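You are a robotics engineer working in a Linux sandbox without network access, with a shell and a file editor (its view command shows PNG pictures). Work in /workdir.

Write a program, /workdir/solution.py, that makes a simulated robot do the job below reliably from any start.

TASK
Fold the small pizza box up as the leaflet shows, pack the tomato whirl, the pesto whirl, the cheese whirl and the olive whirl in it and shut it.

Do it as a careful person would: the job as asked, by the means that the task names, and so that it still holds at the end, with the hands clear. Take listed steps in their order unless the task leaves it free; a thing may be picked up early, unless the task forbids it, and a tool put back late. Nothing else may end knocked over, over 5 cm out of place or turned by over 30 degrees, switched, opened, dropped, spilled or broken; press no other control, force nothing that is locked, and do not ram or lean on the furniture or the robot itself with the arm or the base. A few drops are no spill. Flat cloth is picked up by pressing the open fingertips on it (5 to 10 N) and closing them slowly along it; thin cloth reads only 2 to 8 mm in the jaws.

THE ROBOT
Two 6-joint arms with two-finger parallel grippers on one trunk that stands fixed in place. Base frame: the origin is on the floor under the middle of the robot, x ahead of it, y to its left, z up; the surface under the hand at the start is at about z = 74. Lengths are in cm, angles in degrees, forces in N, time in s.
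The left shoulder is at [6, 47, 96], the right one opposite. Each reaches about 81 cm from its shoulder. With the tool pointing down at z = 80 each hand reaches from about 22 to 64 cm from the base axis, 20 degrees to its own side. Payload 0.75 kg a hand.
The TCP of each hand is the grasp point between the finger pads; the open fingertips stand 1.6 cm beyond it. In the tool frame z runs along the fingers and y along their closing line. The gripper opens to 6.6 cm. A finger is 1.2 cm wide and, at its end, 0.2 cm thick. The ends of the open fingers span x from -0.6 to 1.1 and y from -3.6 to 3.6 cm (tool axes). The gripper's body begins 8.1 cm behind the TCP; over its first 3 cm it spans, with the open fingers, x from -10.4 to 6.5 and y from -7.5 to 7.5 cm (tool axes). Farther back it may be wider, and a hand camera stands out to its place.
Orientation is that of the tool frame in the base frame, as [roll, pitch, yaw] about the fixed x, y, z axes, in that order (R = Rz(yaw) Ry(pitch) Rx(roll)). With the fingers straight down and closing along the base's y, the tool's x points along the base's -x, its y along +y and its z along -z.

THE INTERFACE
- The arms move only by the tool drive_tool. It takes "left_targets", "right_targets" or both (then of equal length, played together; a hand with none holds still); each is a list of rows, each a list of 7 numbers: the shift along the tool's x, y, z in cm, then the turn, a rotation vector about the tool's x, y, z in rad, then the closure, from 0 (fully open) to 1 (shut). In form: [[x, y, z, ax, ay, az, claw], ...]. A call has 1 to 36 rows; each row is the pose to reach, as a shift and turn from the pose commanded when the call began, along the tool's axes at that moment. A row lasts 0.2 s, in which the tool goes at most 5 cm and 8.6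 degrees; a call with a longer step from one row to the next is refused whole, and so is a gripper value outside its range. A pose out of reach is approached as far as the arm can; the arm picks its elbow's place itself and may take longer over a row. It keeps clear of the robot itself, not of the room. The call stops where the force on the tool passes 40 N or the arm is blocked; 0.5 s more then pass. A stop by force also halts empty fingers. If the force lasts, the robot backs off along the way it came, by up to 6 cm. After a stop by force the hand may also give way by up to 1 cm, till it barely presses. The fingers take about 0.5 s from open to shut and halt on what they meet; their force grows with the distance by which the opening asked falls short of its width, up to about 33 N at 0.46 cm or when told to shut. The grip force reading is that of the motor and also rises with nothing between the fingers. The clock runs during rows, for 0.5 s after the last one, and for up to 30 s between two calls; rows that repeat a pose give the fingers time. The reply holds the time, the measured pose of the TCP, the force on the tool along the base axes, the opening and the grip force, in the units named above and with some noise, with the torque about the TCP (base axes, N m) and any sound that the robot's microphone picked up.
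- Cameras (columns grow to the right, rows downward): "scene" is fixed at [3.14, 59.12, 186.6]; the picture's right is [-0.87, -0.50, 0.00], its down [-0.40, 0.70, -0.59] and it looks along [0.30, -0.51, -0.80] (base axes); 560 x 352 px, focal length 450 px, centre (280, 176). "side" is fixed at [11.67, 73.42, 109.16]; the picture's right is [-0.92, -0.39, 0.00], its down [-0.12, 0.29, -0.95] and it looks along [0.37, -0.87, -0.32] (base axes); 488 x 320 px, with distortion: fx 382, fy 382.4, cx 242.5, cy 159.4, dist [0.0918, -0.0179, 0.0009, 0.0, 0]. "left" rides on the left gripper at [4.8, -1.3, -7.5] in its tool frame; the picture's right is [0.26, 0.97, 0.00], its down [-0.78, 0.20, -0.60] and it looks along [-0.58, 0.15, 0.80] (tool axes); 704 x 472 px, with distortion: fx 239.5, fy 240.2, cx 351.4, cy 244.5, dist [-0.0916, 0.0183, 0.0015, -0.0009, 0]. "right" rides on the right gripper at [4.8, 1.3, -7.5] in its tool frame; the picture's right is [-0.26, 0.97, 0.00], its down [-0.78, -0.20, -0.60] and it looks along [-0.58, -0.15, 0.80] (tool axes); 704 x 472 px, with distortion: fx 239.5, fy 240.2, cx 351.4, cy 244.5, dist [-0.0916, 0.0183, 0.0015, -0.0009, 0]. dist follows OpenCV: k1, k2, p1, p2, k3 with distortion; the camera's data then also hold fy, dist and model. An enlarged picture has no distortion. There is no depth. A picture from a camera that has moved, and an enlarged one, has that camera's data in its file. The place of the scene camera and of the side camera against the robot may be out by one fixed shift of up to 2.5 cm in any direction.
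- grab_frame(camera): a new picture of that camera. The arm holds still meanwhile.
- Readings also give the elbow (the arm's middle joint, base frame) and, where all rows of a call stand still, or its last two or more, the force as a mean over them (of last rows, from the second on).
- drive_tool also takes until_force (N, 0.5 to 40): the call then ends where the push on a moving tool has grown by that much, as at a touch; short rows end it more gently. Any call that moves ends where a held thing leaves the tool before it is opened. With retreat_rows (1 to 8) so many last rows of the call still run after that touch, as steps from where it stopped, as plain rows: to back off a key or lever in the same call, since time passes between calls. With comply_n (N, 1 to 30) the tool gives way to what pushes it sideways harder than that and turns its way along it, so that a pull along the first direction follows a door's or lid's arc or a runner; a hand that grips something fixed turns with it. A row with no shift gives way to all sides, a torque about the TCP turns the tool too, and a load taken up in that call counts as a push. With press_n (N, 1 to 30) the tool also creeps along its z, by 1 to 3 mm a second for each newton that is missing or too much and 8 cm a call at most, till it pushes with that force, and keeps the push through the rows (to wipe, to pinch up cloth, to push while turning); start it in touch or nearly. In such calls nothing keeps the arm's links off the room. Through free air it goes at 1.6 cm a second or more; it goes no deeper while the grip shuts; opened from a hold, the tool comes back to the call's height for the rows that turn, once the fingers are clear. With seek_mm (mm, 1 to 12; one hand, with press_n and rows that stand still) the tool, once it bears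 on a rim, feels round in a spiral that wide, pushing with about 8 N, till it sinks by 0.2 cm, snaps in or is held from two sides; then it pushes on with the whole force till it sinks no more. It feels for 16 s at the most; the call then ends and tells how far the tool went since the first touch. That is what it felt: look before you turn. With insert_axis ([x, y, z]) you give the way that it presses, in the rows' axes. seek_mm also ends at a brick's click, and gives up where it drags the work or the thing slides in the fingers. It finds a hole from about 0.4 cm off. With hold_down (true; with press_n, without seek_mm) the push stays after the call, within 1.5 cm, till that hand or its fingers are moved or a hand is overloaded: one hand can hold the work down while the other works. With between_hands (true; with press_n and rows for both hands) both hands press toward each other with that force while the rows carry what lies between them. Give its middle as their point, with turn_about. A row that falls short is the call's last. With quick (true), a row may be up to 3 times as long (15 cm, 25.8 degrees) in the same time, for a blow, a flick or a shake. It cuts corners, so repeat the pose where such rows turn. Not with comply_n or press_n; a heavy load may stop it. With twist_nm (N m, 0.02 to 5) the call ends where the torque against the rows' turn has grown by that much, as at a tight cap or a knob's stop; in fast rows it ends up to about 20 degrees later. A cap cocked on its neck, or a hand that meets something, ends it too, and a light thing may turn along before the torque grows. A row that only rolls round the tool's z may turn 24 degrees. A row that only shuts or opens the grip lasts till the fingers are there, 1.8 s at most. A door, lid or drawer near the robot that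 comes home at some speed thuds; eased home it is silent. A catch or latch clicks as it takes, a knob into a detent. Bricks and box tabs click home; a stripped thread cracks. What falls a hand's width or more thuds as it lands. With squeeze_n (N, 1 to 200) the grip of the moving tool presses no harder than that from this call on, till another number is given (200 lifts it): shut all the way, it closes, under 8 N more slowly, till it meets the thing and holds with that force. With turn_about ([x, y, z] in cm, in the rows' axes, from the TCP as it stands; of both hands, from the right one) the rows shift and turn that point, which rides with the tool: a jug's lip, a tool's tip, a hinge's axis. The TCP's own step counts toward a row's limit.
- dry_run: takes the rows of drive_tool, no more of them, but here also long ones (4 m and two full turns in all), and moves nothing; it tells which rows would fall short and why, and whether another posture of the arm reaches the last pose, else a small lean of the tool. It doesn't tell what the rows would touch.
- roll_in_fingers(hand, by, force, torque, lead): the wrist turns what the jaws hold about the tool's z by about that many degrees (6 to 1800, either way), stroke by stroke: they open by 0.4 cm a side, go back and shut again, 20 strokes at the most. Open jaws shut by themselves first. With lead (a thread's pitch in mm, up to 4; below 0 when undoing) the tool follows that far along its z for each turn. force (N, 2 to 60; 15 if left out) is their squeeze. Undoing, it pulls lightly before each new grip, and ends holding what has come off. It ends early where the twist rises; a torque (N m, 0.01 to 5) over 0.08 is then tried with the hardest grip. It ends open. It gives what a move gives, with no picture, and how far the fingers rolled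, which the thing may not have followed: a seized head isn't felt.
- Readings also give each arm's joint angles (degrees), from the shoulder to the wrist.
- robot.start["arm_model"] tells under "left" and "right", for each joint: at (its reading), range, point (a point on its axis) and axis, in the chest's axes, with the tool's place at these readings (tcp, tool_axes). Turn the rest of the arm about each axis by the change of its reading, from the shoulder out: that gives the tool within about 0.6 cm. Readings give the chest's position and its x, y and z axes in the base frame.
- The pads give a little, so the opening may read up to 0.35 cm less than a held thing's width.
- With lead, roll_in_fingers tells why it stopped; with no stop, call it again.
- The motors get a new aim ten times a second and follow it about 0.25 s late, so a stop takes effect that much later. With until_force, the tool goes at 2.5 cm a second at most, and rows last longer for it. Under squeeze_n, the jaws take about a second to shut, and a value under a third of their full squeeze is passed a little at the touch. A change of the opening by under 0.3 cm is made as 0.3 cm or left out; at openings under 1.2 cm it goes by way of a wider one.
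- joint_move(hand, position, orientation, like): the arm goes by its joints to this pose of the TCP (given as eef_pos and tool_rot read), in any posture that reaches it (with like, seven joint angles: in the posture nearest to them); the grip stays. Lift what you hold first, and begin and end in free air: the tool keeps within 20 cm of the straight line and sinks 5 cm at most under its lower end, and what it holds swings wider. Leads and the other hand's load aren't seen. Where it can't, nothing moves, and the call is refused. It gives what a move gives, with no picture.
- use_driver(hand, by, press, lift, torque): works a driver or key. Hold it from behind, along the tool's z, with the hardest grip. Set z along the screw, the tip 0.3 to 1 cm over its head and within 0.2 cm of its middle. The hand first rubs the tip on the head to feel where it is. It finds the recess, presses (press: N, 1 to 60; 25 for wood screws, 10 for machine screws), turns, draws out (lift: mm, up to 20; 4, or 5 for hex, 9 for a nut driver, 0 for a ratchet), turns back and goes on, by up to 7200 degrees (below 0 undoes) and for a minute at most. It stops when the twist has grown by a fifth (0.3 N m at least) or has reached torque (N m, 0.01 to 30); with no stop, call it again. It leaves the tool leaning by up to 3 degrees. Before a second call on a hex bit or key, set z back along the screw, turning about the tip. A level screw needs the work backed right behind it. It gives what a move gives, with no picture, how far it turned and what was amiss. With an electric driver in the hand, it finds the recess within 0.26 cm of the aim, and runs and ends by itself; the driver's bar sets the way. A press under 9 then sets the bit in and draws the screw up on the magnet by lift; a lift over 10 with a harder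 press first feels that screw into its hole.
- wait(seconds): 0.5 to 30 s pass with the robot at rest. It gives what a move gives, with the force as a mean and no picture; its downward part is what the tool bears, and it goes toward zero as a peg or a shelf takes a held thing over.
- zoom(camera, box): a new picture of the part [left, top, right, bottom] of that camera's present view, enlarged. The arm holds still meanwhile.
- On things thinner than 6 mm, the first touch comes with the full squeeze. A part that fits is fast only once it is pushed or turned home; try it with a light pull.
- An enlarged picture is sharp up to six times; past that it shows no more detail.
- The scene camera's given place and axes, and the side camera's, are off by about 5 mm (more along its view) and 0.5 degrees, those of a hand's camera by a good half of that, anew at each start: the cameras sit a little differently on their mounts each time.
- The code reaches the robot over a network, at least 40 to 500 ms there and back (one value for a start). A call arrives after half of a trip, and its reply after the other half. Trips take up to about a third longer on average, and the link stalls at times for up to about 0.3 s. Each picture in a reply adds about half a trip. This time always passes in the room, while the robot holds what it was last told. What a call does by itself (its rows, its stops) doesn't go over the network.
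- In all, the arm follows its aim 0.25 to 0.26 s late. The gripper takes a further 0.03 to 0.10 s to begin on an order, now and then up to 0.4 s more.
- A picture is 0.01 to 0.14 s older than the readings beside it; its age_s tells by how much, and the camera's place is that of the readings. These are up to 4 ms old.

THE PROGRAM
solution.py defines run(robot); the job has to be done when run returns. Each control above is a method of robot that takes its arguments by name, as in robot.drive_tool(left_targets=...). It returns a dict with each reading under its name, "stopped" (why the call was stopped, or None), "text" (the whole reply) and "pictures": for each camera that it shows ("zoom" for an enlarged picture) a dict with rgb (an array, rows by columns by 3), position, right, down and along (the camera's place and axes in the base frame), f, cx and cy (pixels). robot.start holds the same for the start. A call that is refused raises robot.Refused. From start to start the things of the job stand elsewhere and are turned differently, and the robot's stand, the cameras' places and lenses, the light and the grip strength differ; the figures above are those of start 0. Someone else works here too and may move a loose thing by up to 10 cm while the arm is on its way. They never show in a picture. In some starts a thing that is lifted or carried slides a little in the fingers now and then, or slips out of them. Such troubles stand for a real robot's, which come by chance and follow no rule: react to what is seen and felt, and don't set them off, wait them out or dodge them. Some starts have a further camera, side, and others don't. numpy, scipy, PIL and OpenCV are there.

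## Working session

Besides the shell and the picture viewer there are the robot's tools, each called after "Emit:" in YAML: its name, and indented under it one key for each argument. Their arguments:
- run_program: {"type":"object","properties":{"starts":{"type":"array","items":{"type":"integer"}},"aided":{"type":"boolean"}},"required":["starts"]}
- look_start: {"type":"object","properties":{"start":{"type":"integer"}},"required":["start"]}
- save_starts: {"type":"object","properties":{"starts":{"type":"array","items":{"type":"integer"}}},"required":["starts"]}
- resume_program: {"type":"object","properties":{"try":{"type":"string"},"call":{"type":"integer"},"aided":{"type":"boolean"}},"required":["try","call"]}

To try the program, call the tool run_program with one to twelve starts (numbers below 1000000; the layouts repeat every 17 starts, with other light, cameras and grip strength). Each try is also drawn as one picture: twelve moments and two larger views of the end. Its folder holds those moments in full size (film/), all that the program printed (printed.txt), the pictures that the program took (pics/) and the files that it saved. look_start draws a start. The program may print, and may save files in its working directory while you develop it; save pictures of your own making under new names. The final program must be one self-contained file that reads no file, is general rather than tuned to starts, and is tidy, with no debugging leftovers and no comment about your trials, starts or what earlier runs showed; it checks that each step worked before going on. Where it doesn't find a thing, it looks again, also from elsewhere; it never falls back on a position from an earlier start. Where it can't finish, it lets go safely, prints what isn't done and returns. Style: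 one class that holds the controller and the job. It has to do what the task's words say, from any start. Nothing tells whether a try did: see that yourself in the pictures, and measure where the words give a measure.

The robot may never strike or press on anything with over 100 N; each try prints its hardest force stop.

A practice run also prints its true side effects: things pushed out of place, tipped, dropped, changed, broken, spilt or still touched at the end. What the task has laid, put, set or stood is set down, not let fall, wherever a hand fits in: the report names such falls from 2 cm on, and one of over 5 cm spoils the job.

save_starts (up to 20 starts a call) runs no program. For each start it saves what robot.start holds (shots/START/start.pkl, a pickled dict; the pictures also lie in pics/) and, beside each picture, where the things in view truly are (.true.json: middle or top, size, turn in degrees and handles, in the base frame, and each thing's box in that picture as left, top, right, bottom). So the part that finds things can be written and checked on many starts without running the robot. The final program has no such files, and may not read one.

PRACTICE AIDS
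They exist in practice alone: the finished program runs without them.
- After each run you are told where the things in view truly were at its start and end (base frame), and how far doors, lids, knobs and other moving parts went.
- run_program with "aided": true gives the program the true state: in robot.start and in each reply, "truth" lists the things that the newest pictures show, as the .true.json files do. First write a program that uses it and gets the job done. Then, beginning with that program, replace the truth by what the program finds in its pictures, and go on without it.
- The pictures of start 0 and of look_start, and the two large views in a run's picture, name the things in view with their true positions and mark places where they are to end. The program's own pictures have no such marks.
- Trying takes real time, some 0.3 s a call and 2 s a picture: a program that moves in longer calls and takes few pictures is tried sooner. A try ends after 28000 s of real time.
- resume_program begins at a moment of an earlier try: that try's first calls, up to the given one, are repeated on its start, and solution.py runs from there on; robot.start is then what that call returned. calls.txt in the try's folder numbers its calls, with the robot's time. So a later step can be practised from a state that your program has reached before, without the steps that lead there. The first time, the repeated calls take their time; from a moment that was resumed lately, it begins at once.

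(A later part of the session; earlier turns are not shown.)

```bash
cd /workdir && sed -n 331,610p p4_job.py
```

```text
        self.settle("left", self.outer_tip(-11.7, 1.2, -6))
        self.go("left", self.outer_tip(-11.7, 0, -6, push=(0, 6), rest=1), self.outer_tip(-10.85, 0, -6, push=(14, 5), rest=1), step=0.4)
        goals = []
        for angle in np.radians(np.linspace(5, 46, 7)):
            slant = max(angle - 0.25, 0)
            goals.append(self.outer_tip(-5.5 - 5.35 * np.cos(angle), 5.35 * np.sin(angle), -6,
                                        push=(15 * np.cos(slant), 15 * np.sin(slant))))
        self.move("left", *goals, step=0.7)
        self.go("left", self.outer_tip(-11.7, 4.5, -6), self.outer_tip(-11.7, 8, -6))

    def raise_strip(self):
        """Take the strip's raised edge up on the outer finger's pad."""
        inside, height = self.on_strip(5)
        low = max(height - 1.5, 0)
        self.settle("left", self.outer_tip(inside - 1.2, height + 1, -10))
        path = [(inside - 1.2, low), (inside + 0.9, low), (-9.3, 2), (-8.2, 4), (-6.5, 5.6), (-4.5, 6.8), (-2.5, 7.6),
                (-0.5, 7.8), (1, 7.5)]
        self.move("left", *[self.outer_tip(*point, -10) for point in path], step=0.6)
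        self.go("left", self.outer_tip(-4, 9, -10), self.outer_tip(-8, 10, -10), self.outer_tip(-9, 14, -10))

    def push_front(self):
        """Push the front wall upright once, so that it stays half raised."""
        def behind_wall(angle, clear=0.0):
            sine, cosine = np.sin(np.radians(angle)), np.cos(np.radians(angle))
            return self.outer_tip(-4 * cosine - CARD / 2 * sine - clear, 4 * sine, -25)

        first = self.angle("front")
        self.settle("left", self.outer_tip(*(self.on_strip(5) + [-2, 1]), -25))
        self.go("left", behind_wall(first, 2.5), step=1.5)
        self.move("left", *[behind_wall(angle) for angle in np.linspace(first, 92, 5)], step=0.6, hold=2)
        self.go("left", behind_wall(60), behind_wall(45, 1), self.outer_tip(-7, 12, -25), step=1.5)

    def stand_front(self):
        """Work the strip up off the table in stages while the right hand holds the base down."""
        poses = [self.outer_tip(-11.7, 0, -6), self.outer_tip(1, 7.5, -10), self.outer_tip(0, 4, -25)]
        self.arrange((38, 16), left=poses, right=[self.pinning("right", 4.5)])
        self.look_at_strip(SHAPES)
        self.pin("right", 4.5)
        curled = False
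        for _ in range(10):
            if self.angle("front") > 34:
                return self.lift("right")
            if self.angle("front") > 17:
                self.push_front()
            elif curled or self.on_strip(5)[1] > 1:
                self.raise_strip()
                curled = False
            else:
                self.curl_strip()
                curled = True
            self.disturb(0.3, 1, 2)
            self.look_at_strip(SHAPES[:5])
        raise Stuck("the front wall doesn't come up")

    def on_back_ears(self, height, gap, press=0.0):
        """The right hand leant far over, with the flanks of its fingers across both back ears."""
        frame = self.pointing(self.yaw - 90, 60, self.yaw - 90)
        along = 8.33 + 4.3 * np.cos(np.radians(self.angle("left back ear", "right back ear") / 2))
        return self.goal(self.spot(0, along, height) - frame @ [1.7, 0, -5.3], frame, gap, -press * UP)

    def hold_sides(self):
        """Keep both side walls upright, and the box in its place, by pressing the back ears down."""
        self.hover("right", lambda: self.on_back_ears(13, OPEN))
        self.settle("right", self.on_back_ears(7.2, OPEN))
        for height, gap, press in ((5.8, OPEN, 2), (5.7, OPEN, 10), (5.4, 5.6, 13), (5.1, 4.7, 15), (4.9, 4.0, 15)):
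            self.go("right", self.on_back_ears(height, gap, press), step=0.4, hold=2)
        for side in SIDES:
            self.expect(f"{side} side", 90, 3)
            self.expect(f"{side} front ear", self.angle(f"{side} front ear") + 5, 5)
        self.disturb(0.3, 1)

    def rolling(self, reach, front, top, inner, clear=0.0, press=0.0):
        """One fingertip on the outside of the inner wall and the other behind the front wall, at these angles."""
        upper = self.on_strip(reach, front, top, inner) - [clear, 0]
        height = min(3.6 * np.sin(np.radians(front)), upper[1])
        inside = min(-height / np.tan(np.radians(front)) - 0.2, upper[0] - 0.47 * (upper[1] - height))
        return self.astride(upper, (inside, height), press)

    def roll_strip(self):
        """Push the inner wall over with one finger, prop the front wall with the other, and pinch them together."""
        job, now = self.job("left", "front", (0, -8.65), 1), [self.angle(name) for name in STRIP]
        start = self.rolling(1.6, *now, 2)
        self.settle("left", self.goal(start.tip + 3 * UP, start.frame, start.gap))
        stages = ((1.6, (0, 0, 0), 0), (1.6, (55, 25, 25), 0), (1.5, (75, 35, 30), 0), (1.4, (88, 45, 30), 1),
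                  (1.3, (90, 62, 35), 3), (1.3, (90, 80, 40), 5), (1.3, (90, 97, 45), 7), (2.4, (90, 94, 50), 4),
                  (3.4, (90, 92, 54), 3))
        path = [self.rolling(reach, *np.maximum(angles, now), 0, press) for reach, angles, press in stages]
        for goal in [start, *path, self.astride((2.9, 1), (-0.9, 1.7), 3)]:
            self.go("left", goal, step=0.6, turn=3)
        for inside, roll in zip(np.linspace(2.6, 0.8, 7), np.linspace(11, 0, 7)):
            height = 1 + 0.15 * (2.6 - inside)
            width = (inside + 0.15) * np.cos(np.radians(roll)) + (5.25 - height) * np.sin(np.radians(roll))
            self.go("left", self.jaws(job, inside, roll, width, height, gap=width - 0.3), hold=2)
        self.go("left", self.goal(gap=0), hold=3, squeeze_n=8)
        if self.opening("left") < 1.3:
            self.move("left", self.jaws(job, 0.8, 0, 0.9, 1, 13, 0), hold=3)
        self.arms["left"].gap = self.opening("left")
        self.go("left", self.astride((1.8, 1.2), (-1, 1.2)), self.astride((2.3, 1.5), (-4.3, 1.5), rest=2),
                self.astride((2.3, 10), (-4.3, 10)), step=1.5, squeeze_n=200)

    def on_top(self, height, press=0.0):
        """The left hand's open fingertips on the top of the front wall."""
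        return self.goal(self.spot(0, -8.1, height), self.pointing(self.facing("left")), OPEN, -press * UP)

    def roll_front(self):
        """Roll the strip over the front ears and press its tabs home."""
        poses = [self.rolling(2.5, 42, 30, 13), self.astride((2.9, 1), (-0.9, 1.7)), self.on_top(5)]
        self.arrange((38, 17), left=poses, right=[self.on_back_ears(5, OPEN)])
        self.look_at_strip(SHAPES[3:])
        if self.angle("front") < 75:
            self.hold_sides()
            self.look("left")
            self.clicks = 0
            self.roll_strip()
            self.disturb(0.5, 2, 2)
            self.hover("left", lambda: self.on_top(12), SHAPES[-2:])
        for most in (20, 24, 26):
            if self.angle("front") < 75:
                raise Stuck("the front wall has sprung open")
            self.settle("left", self.on_top(6.5))
            self.move("left", self.on_top(5.6), self.on_top(5.4, most / 2), self.on_top(5.4, most), step=0.4, hold=4)
            self.lift("left", 7)
            self.look("left", SHAPES[-2:])
            if self.clicks >= 2:
                break
        else:
            raise Stuck("the tabs don't click into their slots")
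        self.go("right", self.on_back_ears(5.8, OPEN), self.on_back_ears(13, OPEN), step=1)
        for name in (*STRIP, "left side", "right side", "left front ear", "right front ear"):
            self.expect(name, 90, 1)
        self.disturb(0.3, 1)

    # ------------------------------------------------------------------ the back wall and the lid

    def by_wing(self, back, gap, above=0.0):
        """The right hand's jaws on the outer corner of the right wing, with the back wall this far up."""
        point = self.placed("right wing", (10.6, 26.3), {"back": back, "lid": 0, "right wing": 90})[0]
        return self.goal(point + above * UP, self.pointing(self.facing("right")), gap)

    def raise_lid(self):
        """Lift the lid by a wing, far enough to get behind it afterwards."""
        first = self.angle("back")
        self.settle("right", self.by_wing(first, 3.5, 3))
        self.go("right", self.by_wing(first, 3.5), step=1)
        self.go("right", self.goal(gap=0), hold=4, squeeze_n=10)
        self.move("right", *[self.by_wing(back, 0) for back in np.linspace(first, 65, 13)], step=1.5, hold=1)
        self.go("right", *[self.by_wing(back, 0) for back in np.linspace(65, 25, 6)], self.by_wing(25, 3),
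                self.goal(rest=2), self.by_wing(25, 3, 7), squeeze_n=200)
        self.expect("back", 19, 10)

    def on_lid(self, reach, back, lid, clear=0.0):
        """A place on the outside of the lid, as y and z in the box frame, at these angles."""
        point, turn = self.placed("lid", (0, 13.75 + reach), {"back": back, "lid": lid})
        return self.in_box(point - (CARD / 2 + clear) * turn[:, 2])[1:]

    def behind(self, y, z, lean, width=None):
        """The right hand's open jaws behind the lid, one above the other, placed by the upper fingertip."""
        width = np.clip(z - 4, 1.5, OPEN) if width is None else width
        return self.jaws(self.job("right", "back", (0, 8.65), -1), 8.65 - y, -lean, width, z)

    def under(self, back, lid, clear=0.0):
        """The right hand's upper finger under the lid's far edge, at these angles."""
        slant = np.radians(max(60, back + lid))
        return self.behind(*(self.on_lid(16.3, back, lid, clear) - 2.5 * np.array([np.cos(slant), np.sin(slant)])), 55)

    def push_lid(self):
        """Push the sloping lid up by its far edge till the back wall is upright."""
        first, lid = self.angle("back"), self.angle("lid")
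        y, z = self.on_lid(16.3, first, lid)
        self.travel("right", self.behind(y + 3, z + 4, 55), 0.2)
        self.go("right", self.behind(y + 2, z - 2, 55), self.under(first, lid, 1))
        self.go("right", *[self.under(back, lid) for back in np.linspace(first, 98, 11)], step=1.5, hold=1)

    def stand_back(self):
        """Crease the back wall, so that it stays half raised, while the left hand holds the base down."""
        poses = [self.by_wing(0, 0), self.by_wing(65, 0), self.under(19, 0), self.under(98, 0)]
        self.arrange((37, 9), left=[self.pinning("left", 2)], right=poses)
        self.pin("left", 2)
        for _ in range(3):
            self.hover("right", lambda: self.by_wing(self.angle("back"), OPEN, 8))
            if self.angle("back") > 12:
                break
            self.raise_lid()
            self.disturb(0.3, 1)
        else:
            raise Stuck("the lid doesn't come off the table")
        lid = self.angle("lid")
        self.push_lid()
        self.go("right", *[self.under(back, lid) for back in (85, 70, 55, 45, 30)], step=1.5)
        tip = self.pose("right")[0]
        self.go("right", self.goal(tip + self.way(0, 5)), self.goal(tip + self.way(0, 6, 8)))
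        self.lift("left")
        self.expect("back", 33, 8)
        self.expect("lid", lid, 4)
        self.disturb(0.3, 1)
        self.look("left")

    def over_hinge(self, lid, back_off=0.0):
        """The right hand with one fingertip on the lid and the other against the back wall."""
        y, z = self.on_lid(5.5, 90, lid)
        run, drop = 8.8 + back_off - y, z - 4.0
        return self.behind(y, z, np.degrees(np.arctan2(drop, run)), min(np.hypot(run, drop), OPEN))

    def lid_felt(self):
        """The lid's angle, were it against the right hand's fingertips with the back wall upright."""
        tip, frame = self.pose("right")
        tips = [self.in_box(tip + sign * self.opening("right") / 2 * frame[:, 1]) for sign in (1, -1)]
        return max([np.degrees(np.arctan2(8.65 - y, z - 5.25)) for _, y, z in tips if y < 7.5], default=0)

    def before(self, y, z, push=(0, 0), lean=48):
        """The left hand's open fingertips side by side, placed by their upper corners, pushing inward and down."""
        frame = self.pointing(self.yaw - 90, lean, self.yaw + 90)
        return self.goal(self.spot(0, y, z) - 0.55 * frame[:, 0], frame, OPEN, self.way(0, push[0], -push[1]))

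    def on_flap(self, lid, slant, clear=0.0, push=0.0):
        """The left hand on the flap, above the front wall, with the flap at this angle from straight up."""
        reach = min(self.on_lid(16.3, 90, lid)[1] - 6.9, 2.9)
        point, turn = self.placed("flap", (0, 30.05 + reach), {"back": 90, "lid": lid, "flap": slant - lid})
        return self.before(*self.in_box(point - (CARD / 2 + clear) * turn[:, 2])[1:], (push, 0))

    def look_at_lid(self, back, lid, doubt):
        self.expect("back", back, doubt / 3)
        self.expect("lid", lid, doubt)
        self.disturb(0.5, 2)
        self.travel("left", self.before(-12, 18, lean=60), 2)
        self.look("left")

    def lower_lid(self):
        """Tip the lid over till its wings are in the box, while the left hand keeps the box from sliding."""
        self.hover("left", lambda: self.before(-13, 12, lean=60))
        self.settle("left", self.before(-10.5, 4.3))
        self.go("left", self.before(-8.8, 4.3), step=0.7)
        self.push_lid()
        first = min(self.lid_felt(), 60)
        for reach, lid in ((11, 14), (9, 20), (7.5, 28), (6.3, 35), (5.5, 42)):
            lid = max(lid, first)
            self.go("right", self.behind(*self.on_lid(reach, 90, lid), min(52, 82 - lid), OPEN), step=1)
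        for lid, back_off in ((46, 1.0), (52, 0.5), (58, 0.3), (64, 0.2), (70, 0.1)):
            self.go("right", self.over_hinge(max(lid, first), back_off), step=0.7, turn=3)
        self.go("left", self.before(-13, 4.3), self.before(-14, 12))

    def tuck_flap(self):
        """Push the flap behind the front wall with the left hand while the right one takes the lid down."""
        aim = 70
        for _ in range(5):
            self.look_at_lid(89, self.lid_felt(), 7)
            first = self.angle("lid")
            if abs(first - 67) < 3.5:
                break
            aim += np.clip(67 - first, -8, 8)
            self.go("right", self.over_hinge(aim), step=0.5)
        else:
            raise Stuck("the wings don't go into the box")
        self.settle("left", self.on_flap(first, first + 50, 2))
        self.go("left", *[self.on_flap(first, slant, 0, 8 * (slant > 160)) for slant in np.linspace(first + 55, 186, 7)], step=0.7)
        for lid in np.linspace(first, 80, 6)[1:]:
            self.go("left", self.on_flap(lid, 184, 0, 8), step=0.5)
            self.go("right", self.over_hinge(aim + 1.25 * (lid - first)), step=0.5)
        self.go("left", self.before(-10, 7.5), self.before(-10, 11), step=1.5)
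        self.move("right", self.over_hinge(aim + 88 - first), step=0.5)
        self.go("left", self.before(-5, 11), self.before(-5, 6.5), step=1)
        self.move("left", self.before(-5, 6.2, (0, 10)), hold=3)
        self.lift("left")
        self.go("right", self.over_hinge(65, 2))
        self.lift("right")

    def shut(self):
        self.arrange((36, 7), left=[self.before(-8.8, 4.3), self.before(-5, 11)],
                     right=[self.under(33, 0), self.over_hinge(46), self.over_hinge(90)])
        self.lower_lid()
        self.tuck_flap()
        self.park("right")
        self.expect("flap", 85, 5)
        self.look_at_lid(85, 80, 20)
        if self.angle("back", "lid") < 174:
            raise Stuck("the lid has sprung open")
```

```bash
cd /workdir && cat p5_pack.py p9_tail.py dev.py go build.sh ed.py lg sm
```

```text
    # ------------------------------------------------------------------ packing

    def bearing(self, point):
        """The azimuth of a point from the right shoulder."""
        return np.degrees(np.arctan2(*(point - self.arms["right"].points[0])[1::-1]))

    def leaning(self, tip, toward, lean, gap=None):
        """The hand leant toward an azimuth, with level jaws and its camera underneath."""
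        return self.goal(tip, self.pointing(toward, lean, toward), gap)

    def lean_for(self, tip, toward):
        """The smallest lean at which the right hand reaches a point with room to spare."""
        for lean in range(0, 55, 5):
            wrist = tip - HAND * self.pointing(toward, lean, toward)[:, 2]
            if np.linalg.norm(wrist - self.arms["right"].points[1]) < REACH - 1:
                break
        return lean

    def clearance(self, goal):
        """How far the gripper's body stays from the box in a pose."""
        return np.linalg.norm((goal.tip + (BODY - TIP) @ goal.frame.T)[:, None] - self.outline(), axis=2).min()

    def is_packed(self, whirl):
        return np.abs(self.in_box(whirl.top)[:2]).max() < 7

    def loose_whirls(self, count):
        """Look from one place after another till this many whirls are seen outside the box."""
        found = []
        for x, y in ([] if self.tray is None else [self.tray[:2] - [3, 0]]) + [(40, -34), (50, -20), (46, -6), (32, -22)]:
            seen = self.whirls(self.overlook("right", x, y), (x + 4, y), 26)
            found += [whirl for whirl in seen if not self.is_packed(whirl)
                      and all(np.linalg.norm(whirl.top - other.top) > 4.5 for other in found)]
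            if len(found) >= count:
                break
        if not found:
            raise Stuck("no whirl is to be seen")
        return sorted(found, key=lambda whirl: -whirl.score)[:count]

    def packed_whirls(self):
        """Look into the box from above."""
        self.travel("right", self.leaning(self.spot(2, 2, 15), self.yaw + ENTRY, 15, OPEN), 2)
        view = self.take("right")
        if not self.locate(view):
            raise Stuck("the box isn't where it was expected")
        return [whirl for whirl in self.whirls(view, self.spot(0, 0), 10) if self.is_packed(whirl)]

    def carry(self, *goals, **options):
        return self.move("right", *goals, carrying=True, **options) and self.opening("right") > 4.2

    def pick(self, top, toward, lean):
        """Take up the whirl that was seen here. False if it isn't in the jaws afterwards."""
        for _ in range(4):
            self.travel("right", self.leaning(top + 6 * UP, toward, lean, OPEN), 0.4)
            seen = [whirl.top for whirl in self.whirls(self.take("right"), top, 12)]
            if not seen:
                return False
            expected, top = top, min(seen, key=lambda point: np.linalg.norm(point - top))
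            if np.linalg.norm(top - expected) > 4:
                return False
            if np.linalg.norm(top - expected) < 1.5:
                break
        grip = self.leaning(top - 1.6 * UP, toward, lean)
        self.settle("right", self.leaning(top + 1.2 * UP, toward, lean))
        self.go("right", grip, step=0.8)
        self.go("right", self.goal(gap=0), hold=7, squeeze_n=4)
        ring = np.array([self.rot(UP, angle) @ [WHIRL_RADIUS + 0.4, 0, 0] for angle in range(0, 360, 30)])
        self.arms["right"].held = np.vstack([ring + 1.9 * UP, ring - 0.9 * UP]) @ grip.frame + TIP
        return 4.4 < self.opening("right") < 5.7 and self.carry(self.goal(top + 5.5 * UP))

    def put(self, place, lean):
        """Set the whirl in the jaws down at a place in the box, going round the lid."""
        def over(height, gap=None):
            return self.leaning(self.spot(*place, height), self.yaw + ENTRY, lean, gap)

        start = self.in_box(self.pose("right")[0])
        detour = [self.leaning(self.spot(-15, y, 8.5), self.yaw + ENTRY, lean) for y in (26, 8) if y < start[1] + 3]
        if not self.carry(*detour):
            return
        for _ in range(3):
            above = over(7.5)
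            if not self.carry(above):
                return
            self.look("right")
            if np.linalg.norm(over(7.5).tip - above.tip) < 1.5:
                break
        self.settle("right", over(6.5))
        self.carry(over(2.5), over(0.9), step=0.8, hold=1)
        self.arms["right"].gap = self.opening("right")
        self.go("right", self.goal(gap=6.1, rest=3), over(3.5), over(12, OPEN), step=1.5)
        self.disturb(0.3, 1)

    def fetch(self, top, place):
        """Move a whirl to a place in the box, with the hand at the same lean at both ends."""
        entry, radial = self.yaw + ENTRY, self.bearing(top)
        lean = max(self.lean_for(self.spot(*place, 6.5), entry), self.lean_for(top + 3 * UP, radial))
        turns = [turn for turn in radial + np.arange(-90, 91, 15) if self.lean_for(top + 3 * UP, turn) <= lean]
        turn = max(turns, key=lambda turn: min(self.clearance(self.leaning(top - 1.6 * UP, turn, lean)), 6)
                   - abs(self.wrap(turn - entry)) / 60)
        if self.pick(top, turn, lean):
            self.put(place, lean)
        self.arms["right"].held = None

    def pack(self):
        """Pack the tomato, the pesto, the cheese and the olive whirl, told apart by their colours."""
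        order = {4: lambda whirl: -whirl.red, 3: lambda whirl: whirl.red + 0.4 * whirl.light}
        packed = []
        for _ in range(10):
            self.arrange((35, 5), right=[self.leaning(self.spot(*place, 6.5), self.yaw + ENTRY, 25) for place in PLACES])
            packed = self.packed_whirls()
            if len(packed) >= len(PLACES):
                return
            room = [min([np.linalg.norm(self.in_box(whirl.top)[:2] - place) for whirl in packed] + [5]) for place in PLACES]
            loose = self.loose_whirls(len(PLACES) - len(packed))
            self.fetch(min(loose, key=order.get(len(loose), lambda whirl: -whirl.light)).top, PLACES[np.argmax(room)])
        raise Stuck(f"only {len(packed)} whirls are in the box")

    # ------------------------------------------------------------------ the job

    def steps_of_job(self):
        """Each step: what it does, how, and the creases that it may leave at any angle if it goes wrong."""
        def both(part):
            return [f"{side} {part}" for side in SIDES]

        return [("find the blank and the whirls", self.find_things, []),
                ("fold up the sides", self.fold_sides, both("side")),
                ("fold in the front ears", lambda: self.fold_ears("front"), both("front ear")),
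                ("raise the front wall", self.stand_front, []),
                ("fold in the back ears", lambda: self.fold_ears("back"), both("back ear")),
                ("roll the front wall in", self.roll_front, both("side") + both("back ear")),
                ("square the back ears", self.square_ears, both("back ear")),
                ("fold the wings", self.fold_wings, both("wing")),
                ("fold the flap", self.fold_flap, ["flap"]),
                ("raise the back wall", self.stand_back, ["back"]),
                ("pack the whirls", self.pack, []),
                ("shut the lid", self.shut, ["back", "lid", "flap"])]

    def withdraw(self):
        """Let go with both hands and take them away from the box."""
        for hand in HANDS:
            with suppress(Stuck, self.robot.Refused):
                self.back_off(hand)
        for hand in HANDS:
            with suppress(Stuck, self.robot.Refused):
                self.park(hand)

    def attempt(self, name, step, creases):
        """Do a step; after trouble let go, find the box again and go on from what is seen."""
        for retry in range(4):
            try:
                if retry:
                    for crease in creases:
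                        self.expect(crease, self.angle(crease), 20)
                    self.disturb(2, 6, 2)
                    self.find_box(48)
                step()
                return True
            except (Stuck, self.robot.Refused) as trouble:
                print(f"Trying to {name}: {trouble}.")
                self.withdraw()
        return False

    def run(self):
        steps = self.steps_of_job()
        while steps and self.attempt(*steps[0]):
            steps.pop(0)
        self.withdraw()
        print("Not done: " + "; ".join(step[0] for step in steps) + "." if steps else "The box is packed and shut.")


def run(robot):
    PizzaBoxJob(robot).run()
import os,sys,pickle,time,traceback,inspect
os.environ.setdefault('OPENBLAS_NUM_THREADS','1')
from job import *
np.set_printoptions(suppress=True,precision=2,linewidth=220)
NM={'front wall':'front','wall top':'top','inner wall':'inner','back wall':'back','lid flap':'flap','right lid wing':'right wing','left lid wing':'left wing'}
def short(n): return ''.join(w[0] for w in n.split()) if ' ' in n else n[:2]
class Link:
    def __init__(s,r,n=0): s.r=r; s.start=r.start; s.n=n; s.T={}; s.fresh={}; s.note(r.start); s.Refused=r.Refused; s.t=0
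    def note(s,o):
        s.fresh={}
        for t in o.get('truth',[]):
            n=t['name'].replace('small pizza box','').strip(); s.fresh[NM.get(n,n) or 'box']=t
        s.T.update(s.fresh); s.t=o.get('time_s',getattr(s,'t',0))
    def __getattr__(s,k):
        f=getattr(s.r,k)
        def g(**a):
            o=f(**a); s.n+=1; s.note(o)
            ex=[l[:170] for l in o['text'].split('\n') if not l.startswith(('left_','right_','time_s','chest','left joints','right joints','stops so far'))]
            if ex and k=='drive_tool': print('   !!',s.n,[e[:110] for e in ex])
            return o
        return g
class Dev(PizzaBoxJob):
    def __init__(s,robot,state=None):
        if not isinstance(robot,Off): sys.stdout=open('log.txt','w',buffering=1)
        if state:
            s.table=s.tray=None; s.clicks=0
            s.__dict__.update(pickle.load(open(state if state[0]=='/' else '/workdir/runs/'+state,'rb'))); s.robot=Link(robot,s.calls); s.robot.T={**s.T,**s.robot.T}; s.build_blank()
            for a in s.arms.values(): a.gain=getattr(a,'gain',.9); a.held=getattr(a,'held',None)
        else: super().__init__(Link(robot))
        s.dump=True; s.told={}
    def save(s,name):
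        s.calls=s.robot.n; s.T=s.robot.T; s.reading={k:v for k,v in s.reading.items() if k!='pictures'}
        pickle.dump({k:v for k,v in s.__dict__.items() if k not in('robot','sheet')},open(name+'.pkl','wb')); print('SAVED',name,'at call',s.calls)
    def tr(s,all=False):
        T=s.robot.T; b=T.get('box'); now={short(n):round(t['now']) for n,t in T.items() if 'now' in t}
        if b: now['@']=f"{b['centre'][0]},{b['centre'][1]},{b['yaw']%360:.0f}"+(f" tilt{b['tilt']}" if b['tilt'] else '')
        o={k:v for k,v in now.items() if (all and v!=0) or (v!=s.told.get(k,0) if k=='@' else abs(v-s.told.get(k,0))>1)}; s.told.update(o)
        return ' '.join(f'{k}={v}' for k,v in o.items())
    def draw(s,view,state):
        im=view.rgb.copy(); e=s.edges(view,state,np.ones(15,bool),3)
        if e:
            for uv,l,f in zip(e.pixels,e.like.max(1),e.free):
                if f: cv2.circle(im,tuple(np.round(uv*8).astype(int)),10,(0,255,0) if l>.35 else (255,0,0),-1,cv2.LINE_AA,3)
        return im
    def fit(s,view,starts=()):
        f=super().fit(view,starts); s.fits.append(f); return f
    def locate(s,view,shapes=(),**k):
        pri=(s.state.copy(),s.spread.copy()); s.fits=[]; ok=super().locate(view,shapes,**k); T=s.robot.fresh
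        f=next((f for f in s.fits if f.state is s.state),None) or max(s.fits,key=lambda f:f.evidence); st=f.state
        b=s.robot.T.get('box'); e=f"({st[12]-b['centre'][0]:.1f},{st[13]-b['centre'][1]:.1f},{s.wrap(st[17]-b['yaw']):.0f})" if b else ''
        sd=np.sqrt(np.diag(s.spread))
        a=' '.join(f"{short(n)}={st[18+i]:.0f}"+(f"/{T[n]['now']:.0f}" if n in T else '') for n,i in s.index.items() if i and(pri[1][18+i,18+i]>36 or(shapes and n in STRIP)or(n in T and abs(T[n]['now']-st[18+i])>7)))
        print(f" {s.robot.n} look {view.hand[0]} {'ok' if ok else 'FAIL'} {f.evidence:.0f}/{f.amount:.0f} {[round(f.evidence) for f in s.fits] if len(s.fits)>1 else ''} box {st[12]:.1f},{st[13]:.1f},{st[17]:.0f} e{e} {a}")
        if s.dump:
            cv2.imwrite(f'v{s.robot.n:03d}.jpg',s.draw(view,st)[:,:,::-1],[1,80]); s.fits=[]
            pickle.dump((pri,shapes,k,{k:v for k,v in s.reading.items() if k!='pictures'},view.hand,{h:(a.mount,a.cast,a.held) for h,a in s.arms.items()},T,{**s.pic,'rgb':cv2.imencode('.png',s.pic['rgb'])[1]}),open(f'v{s.robot.n:03d}.pk','wb'))
        return ok
    def prepare(s,hand,picture):
        s.pic=picture; return super().prepare(hand,picture)
    def save(s,name):
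        s.calls=s.robot.n; s.T=s.robot.T; s.reading={k:v for k,v in s.reading.items() if k!='pictures'}
        pickle.dump({k:v for k,v in s.__dict__.items() if k not in('robot','sheet','pic','fits')},open(name+'.pkl','wb')); print('SAVED',name,'at call',s.calls)
    def move(s,h,*goals,**k):
        ok=super().move(h,*goals,**k); f=sys._getframe(1)
        while f.f_code.co_name in('go','carry','lift'): f=f.f_back
        tag=f.f_code.co_name; ch=s.tr()
        if tag in('settle','travel') and ok and not ch: return ok
        tip,R=s.pose(h); a=s.arms[h]; aim=s.forward(h,a.aim+s.state[OFFSETS[h]])[0]; B=s.rot(UP,s.yaw); v=lambda x,n:','.join(f'{c:.{n}f}' for c in x)
        print(f"   {s.robot.n} {tag} {h[0]}{'' if ok else ' STOP'} at {v(s.in_box(tip),1)} e {v((tip-aim)@B,1)} w{s.opening(h):.1f}/{a.gap:.1f} g{s.reading[h+'_grip_force']:.0f} F{v(s.reading[h+'_force'],0)} | {ch}")
        return ok
    def bring(s,place):
        print(' ',s.robot.n,'bring',np.round(s.state[[12,13,17]],1),'->',place); super().bring(place)
    def attempt(s,name,step,creases):
        i=[x[0] for x in s.steps_of_job()].index(name); ok=super().attempt(name,step,creases)
        print(f"== {i} {name}: {'ok' if ok else 'FAILED'} t={s.robot.t:.0f} | {s.tr(True)}"); s.save(f's{i}'); return ok
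    def do(s,a,b=99):
        for st in s.steps_of_job()[a:b+1]:
            if not s.attempt(*st): return False
        if b==99: s.withdraw()
        return True
    def snap(s,name,p=None,r=10,cam='side'):
        if not hasattr(s,'cams'): s.cams={}
        if cam not in s.cams: s.cams[cam]={k:v for k,v in s.robot.grab_frame(camera=cam)['pictures'][cam].items()}
        c=s.cams[cam]; d=(s.spot(0,0,3) if p is None else p)-c['position']; z=d@c['along']; u=c['cx']+c['f']*(d@c['right'])/z; v=c['cy']+c['f']*(d@c['down'])/z; w=c['f']*r/z; H,W=c['rgb'].shape[:2]
        o=s.robot.zoom(camera=cam,box=[int(x) for x in np.clip([u-1.5*w,v-w,u+1.5*w,v+w],0,[W,H,W,H])]); cv2.imwrite(name+'.png',o['pictures']['zoom']['rgb'][:,:,::-1])
    def whirls(s,view,middle,reach):
        F=PizzaBoxJob.whirls(s,view,middle,reach); W={k[:3]:np.array(t['centre']) for k,t in s.robot.T.items() if 'whirl' in k}; o=[]; im=view.rgb.copy()
        for f in F:
            k=min(W,key=lambda k:np.linalg.norm((W[k]-f.top)[:2])) if W else ''
            o.append(f"{k} {f.score:.2f} {np.round((f.top-(W[k] if W else 0))[:2],1)}")
            a=np.linspace(0,6.28,24)
            for uv in s.project(view,s.camera(view,s.state),f.top+2.6*np.c_[np.cos(a),np.sin(a),0*a]): cv2.circle(im,tuple(np.round(uv).astype(int)),1,(0,255,255),-1)
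        print(f" {s.robot.n} whirls",' | '.join(o))
        if s.dump: cv2.imwrite(f'w{s.robot.n:03d}.jpg',im[:,:,::-1],[1,80])
        return F
    def find_table(s,views):
        super().find_table(views); near=lambda y:next((x for x in np.arange(5,60,.5) if (s.table@[x,y,1]).max()<0),-1)
        print('  table near edge at y=-10,5,20,35:',[float(near(y)) for y in(-10,5,20,35)],'left end',max([y for y in range(70) if (s.table@[42,y,1]).max()<0]),'tray',s.tray)
def guard(f):
    def run(robot):
        try: f(robot)
        except Exception as e: print(''.join(l for l in traceback.format_exc().splitlines(True) if '^^' not in l and '~~' not in l)[-900:])
    return run
class Off:
    offline=1; Refused=Exception
    def __init__(s,n):
        import json
        s.start=pickle.load(open(f'/workdir/shots/{n}/start.pkl','rb')); s.start['truth']=[t for c in s.start['pictures'] for t in json.load(open(f'/workdir/shots/{n}/pics/000_{c}.true.json'))['things']]
def replay(path,start=7):
    d=Dev(Off(start%17)); d.dump=False; pri,shapes,k,d.reading,hand,arms,T,pic=pickle.load(open(path,'rb')); d.state,d.spread=pri[0].copy(),pri[1].copy()
    st=os.path.dirname(path)+'/s0.pkl'
    if os.path.exists(st): d.arms=pickle.load(open(st,'rb'))['arms']
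    for h,(m,c,held) in arms.items(): d.arms[h].mount,d.arms[h].cast,d.arms[h].held=m,c,held
    d.robot.fresh=T; d.robot.T=T; return d,d.prepare(hand,{**pic,'rgb':cv2.imdecode(pic['rgb'],1)}),shapes,k
#!/bin/sh
# ./go a b [run/state] : write a dev solution that does steps a..b
cd /workdir; sh build.sh; python3 -c "import dev" || exit 1
cat > solution.py <<E
import sys
sys.path.insert(0,'/workdir')
from dev import *
@guard
def run(robot):
    d=Dev(robot${3:+,'$3.pkl'})
    $4
    d.do($1,$2)
E
[ -n "$3" ] && python3 -c "import pickle;print('call',pickle.load(open('/workdir/runs/$3.pkl','rb'))['calls'])"
true
cd /workdir; cat p0_head.py p1_arm.py p2_box.py p3_see.py p4_job.py p5_pack.py p9_tail.py > job.py
def sub(f,a,b,n=1):
    f='/workdir/'+f; s=open(f).read(); assert s.count(a)>=1,(f,a); assert n==0 or s.count(a)==n,(f,a,s.count(a)); open(f,'w').write(s.replace(a,b))
def swap(f,start,end,new):
    f='/workdir/'+f; s=open(f).read(); i=s.index(start); j=s.index(end,i+1); open(f,'w').write(s[:i]+new+s[j:])
#!/bin/sh
# log of the latest run, or of the run whose number is given
if [ -n "$1" ] && [ "$1" != - ]; then d=$(ls -d /workdir/runs/$1*/ | tail -1); else d=$(ls -d /workdir/runs/*/ | tail -1); fi; echo $d; cut -c1-${2:-220} $d/log.txt
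#!/bin/sh
# summary of the logs of these runs
for n in "$@"; do for d in /workdir/runs/$n*/; do echo $d; grep -E '^==|^Trying|FAIL|STOP|Error|^Not|bring|near edge' $d/log.txt | cut -c1-${W:-170}; done; done
```

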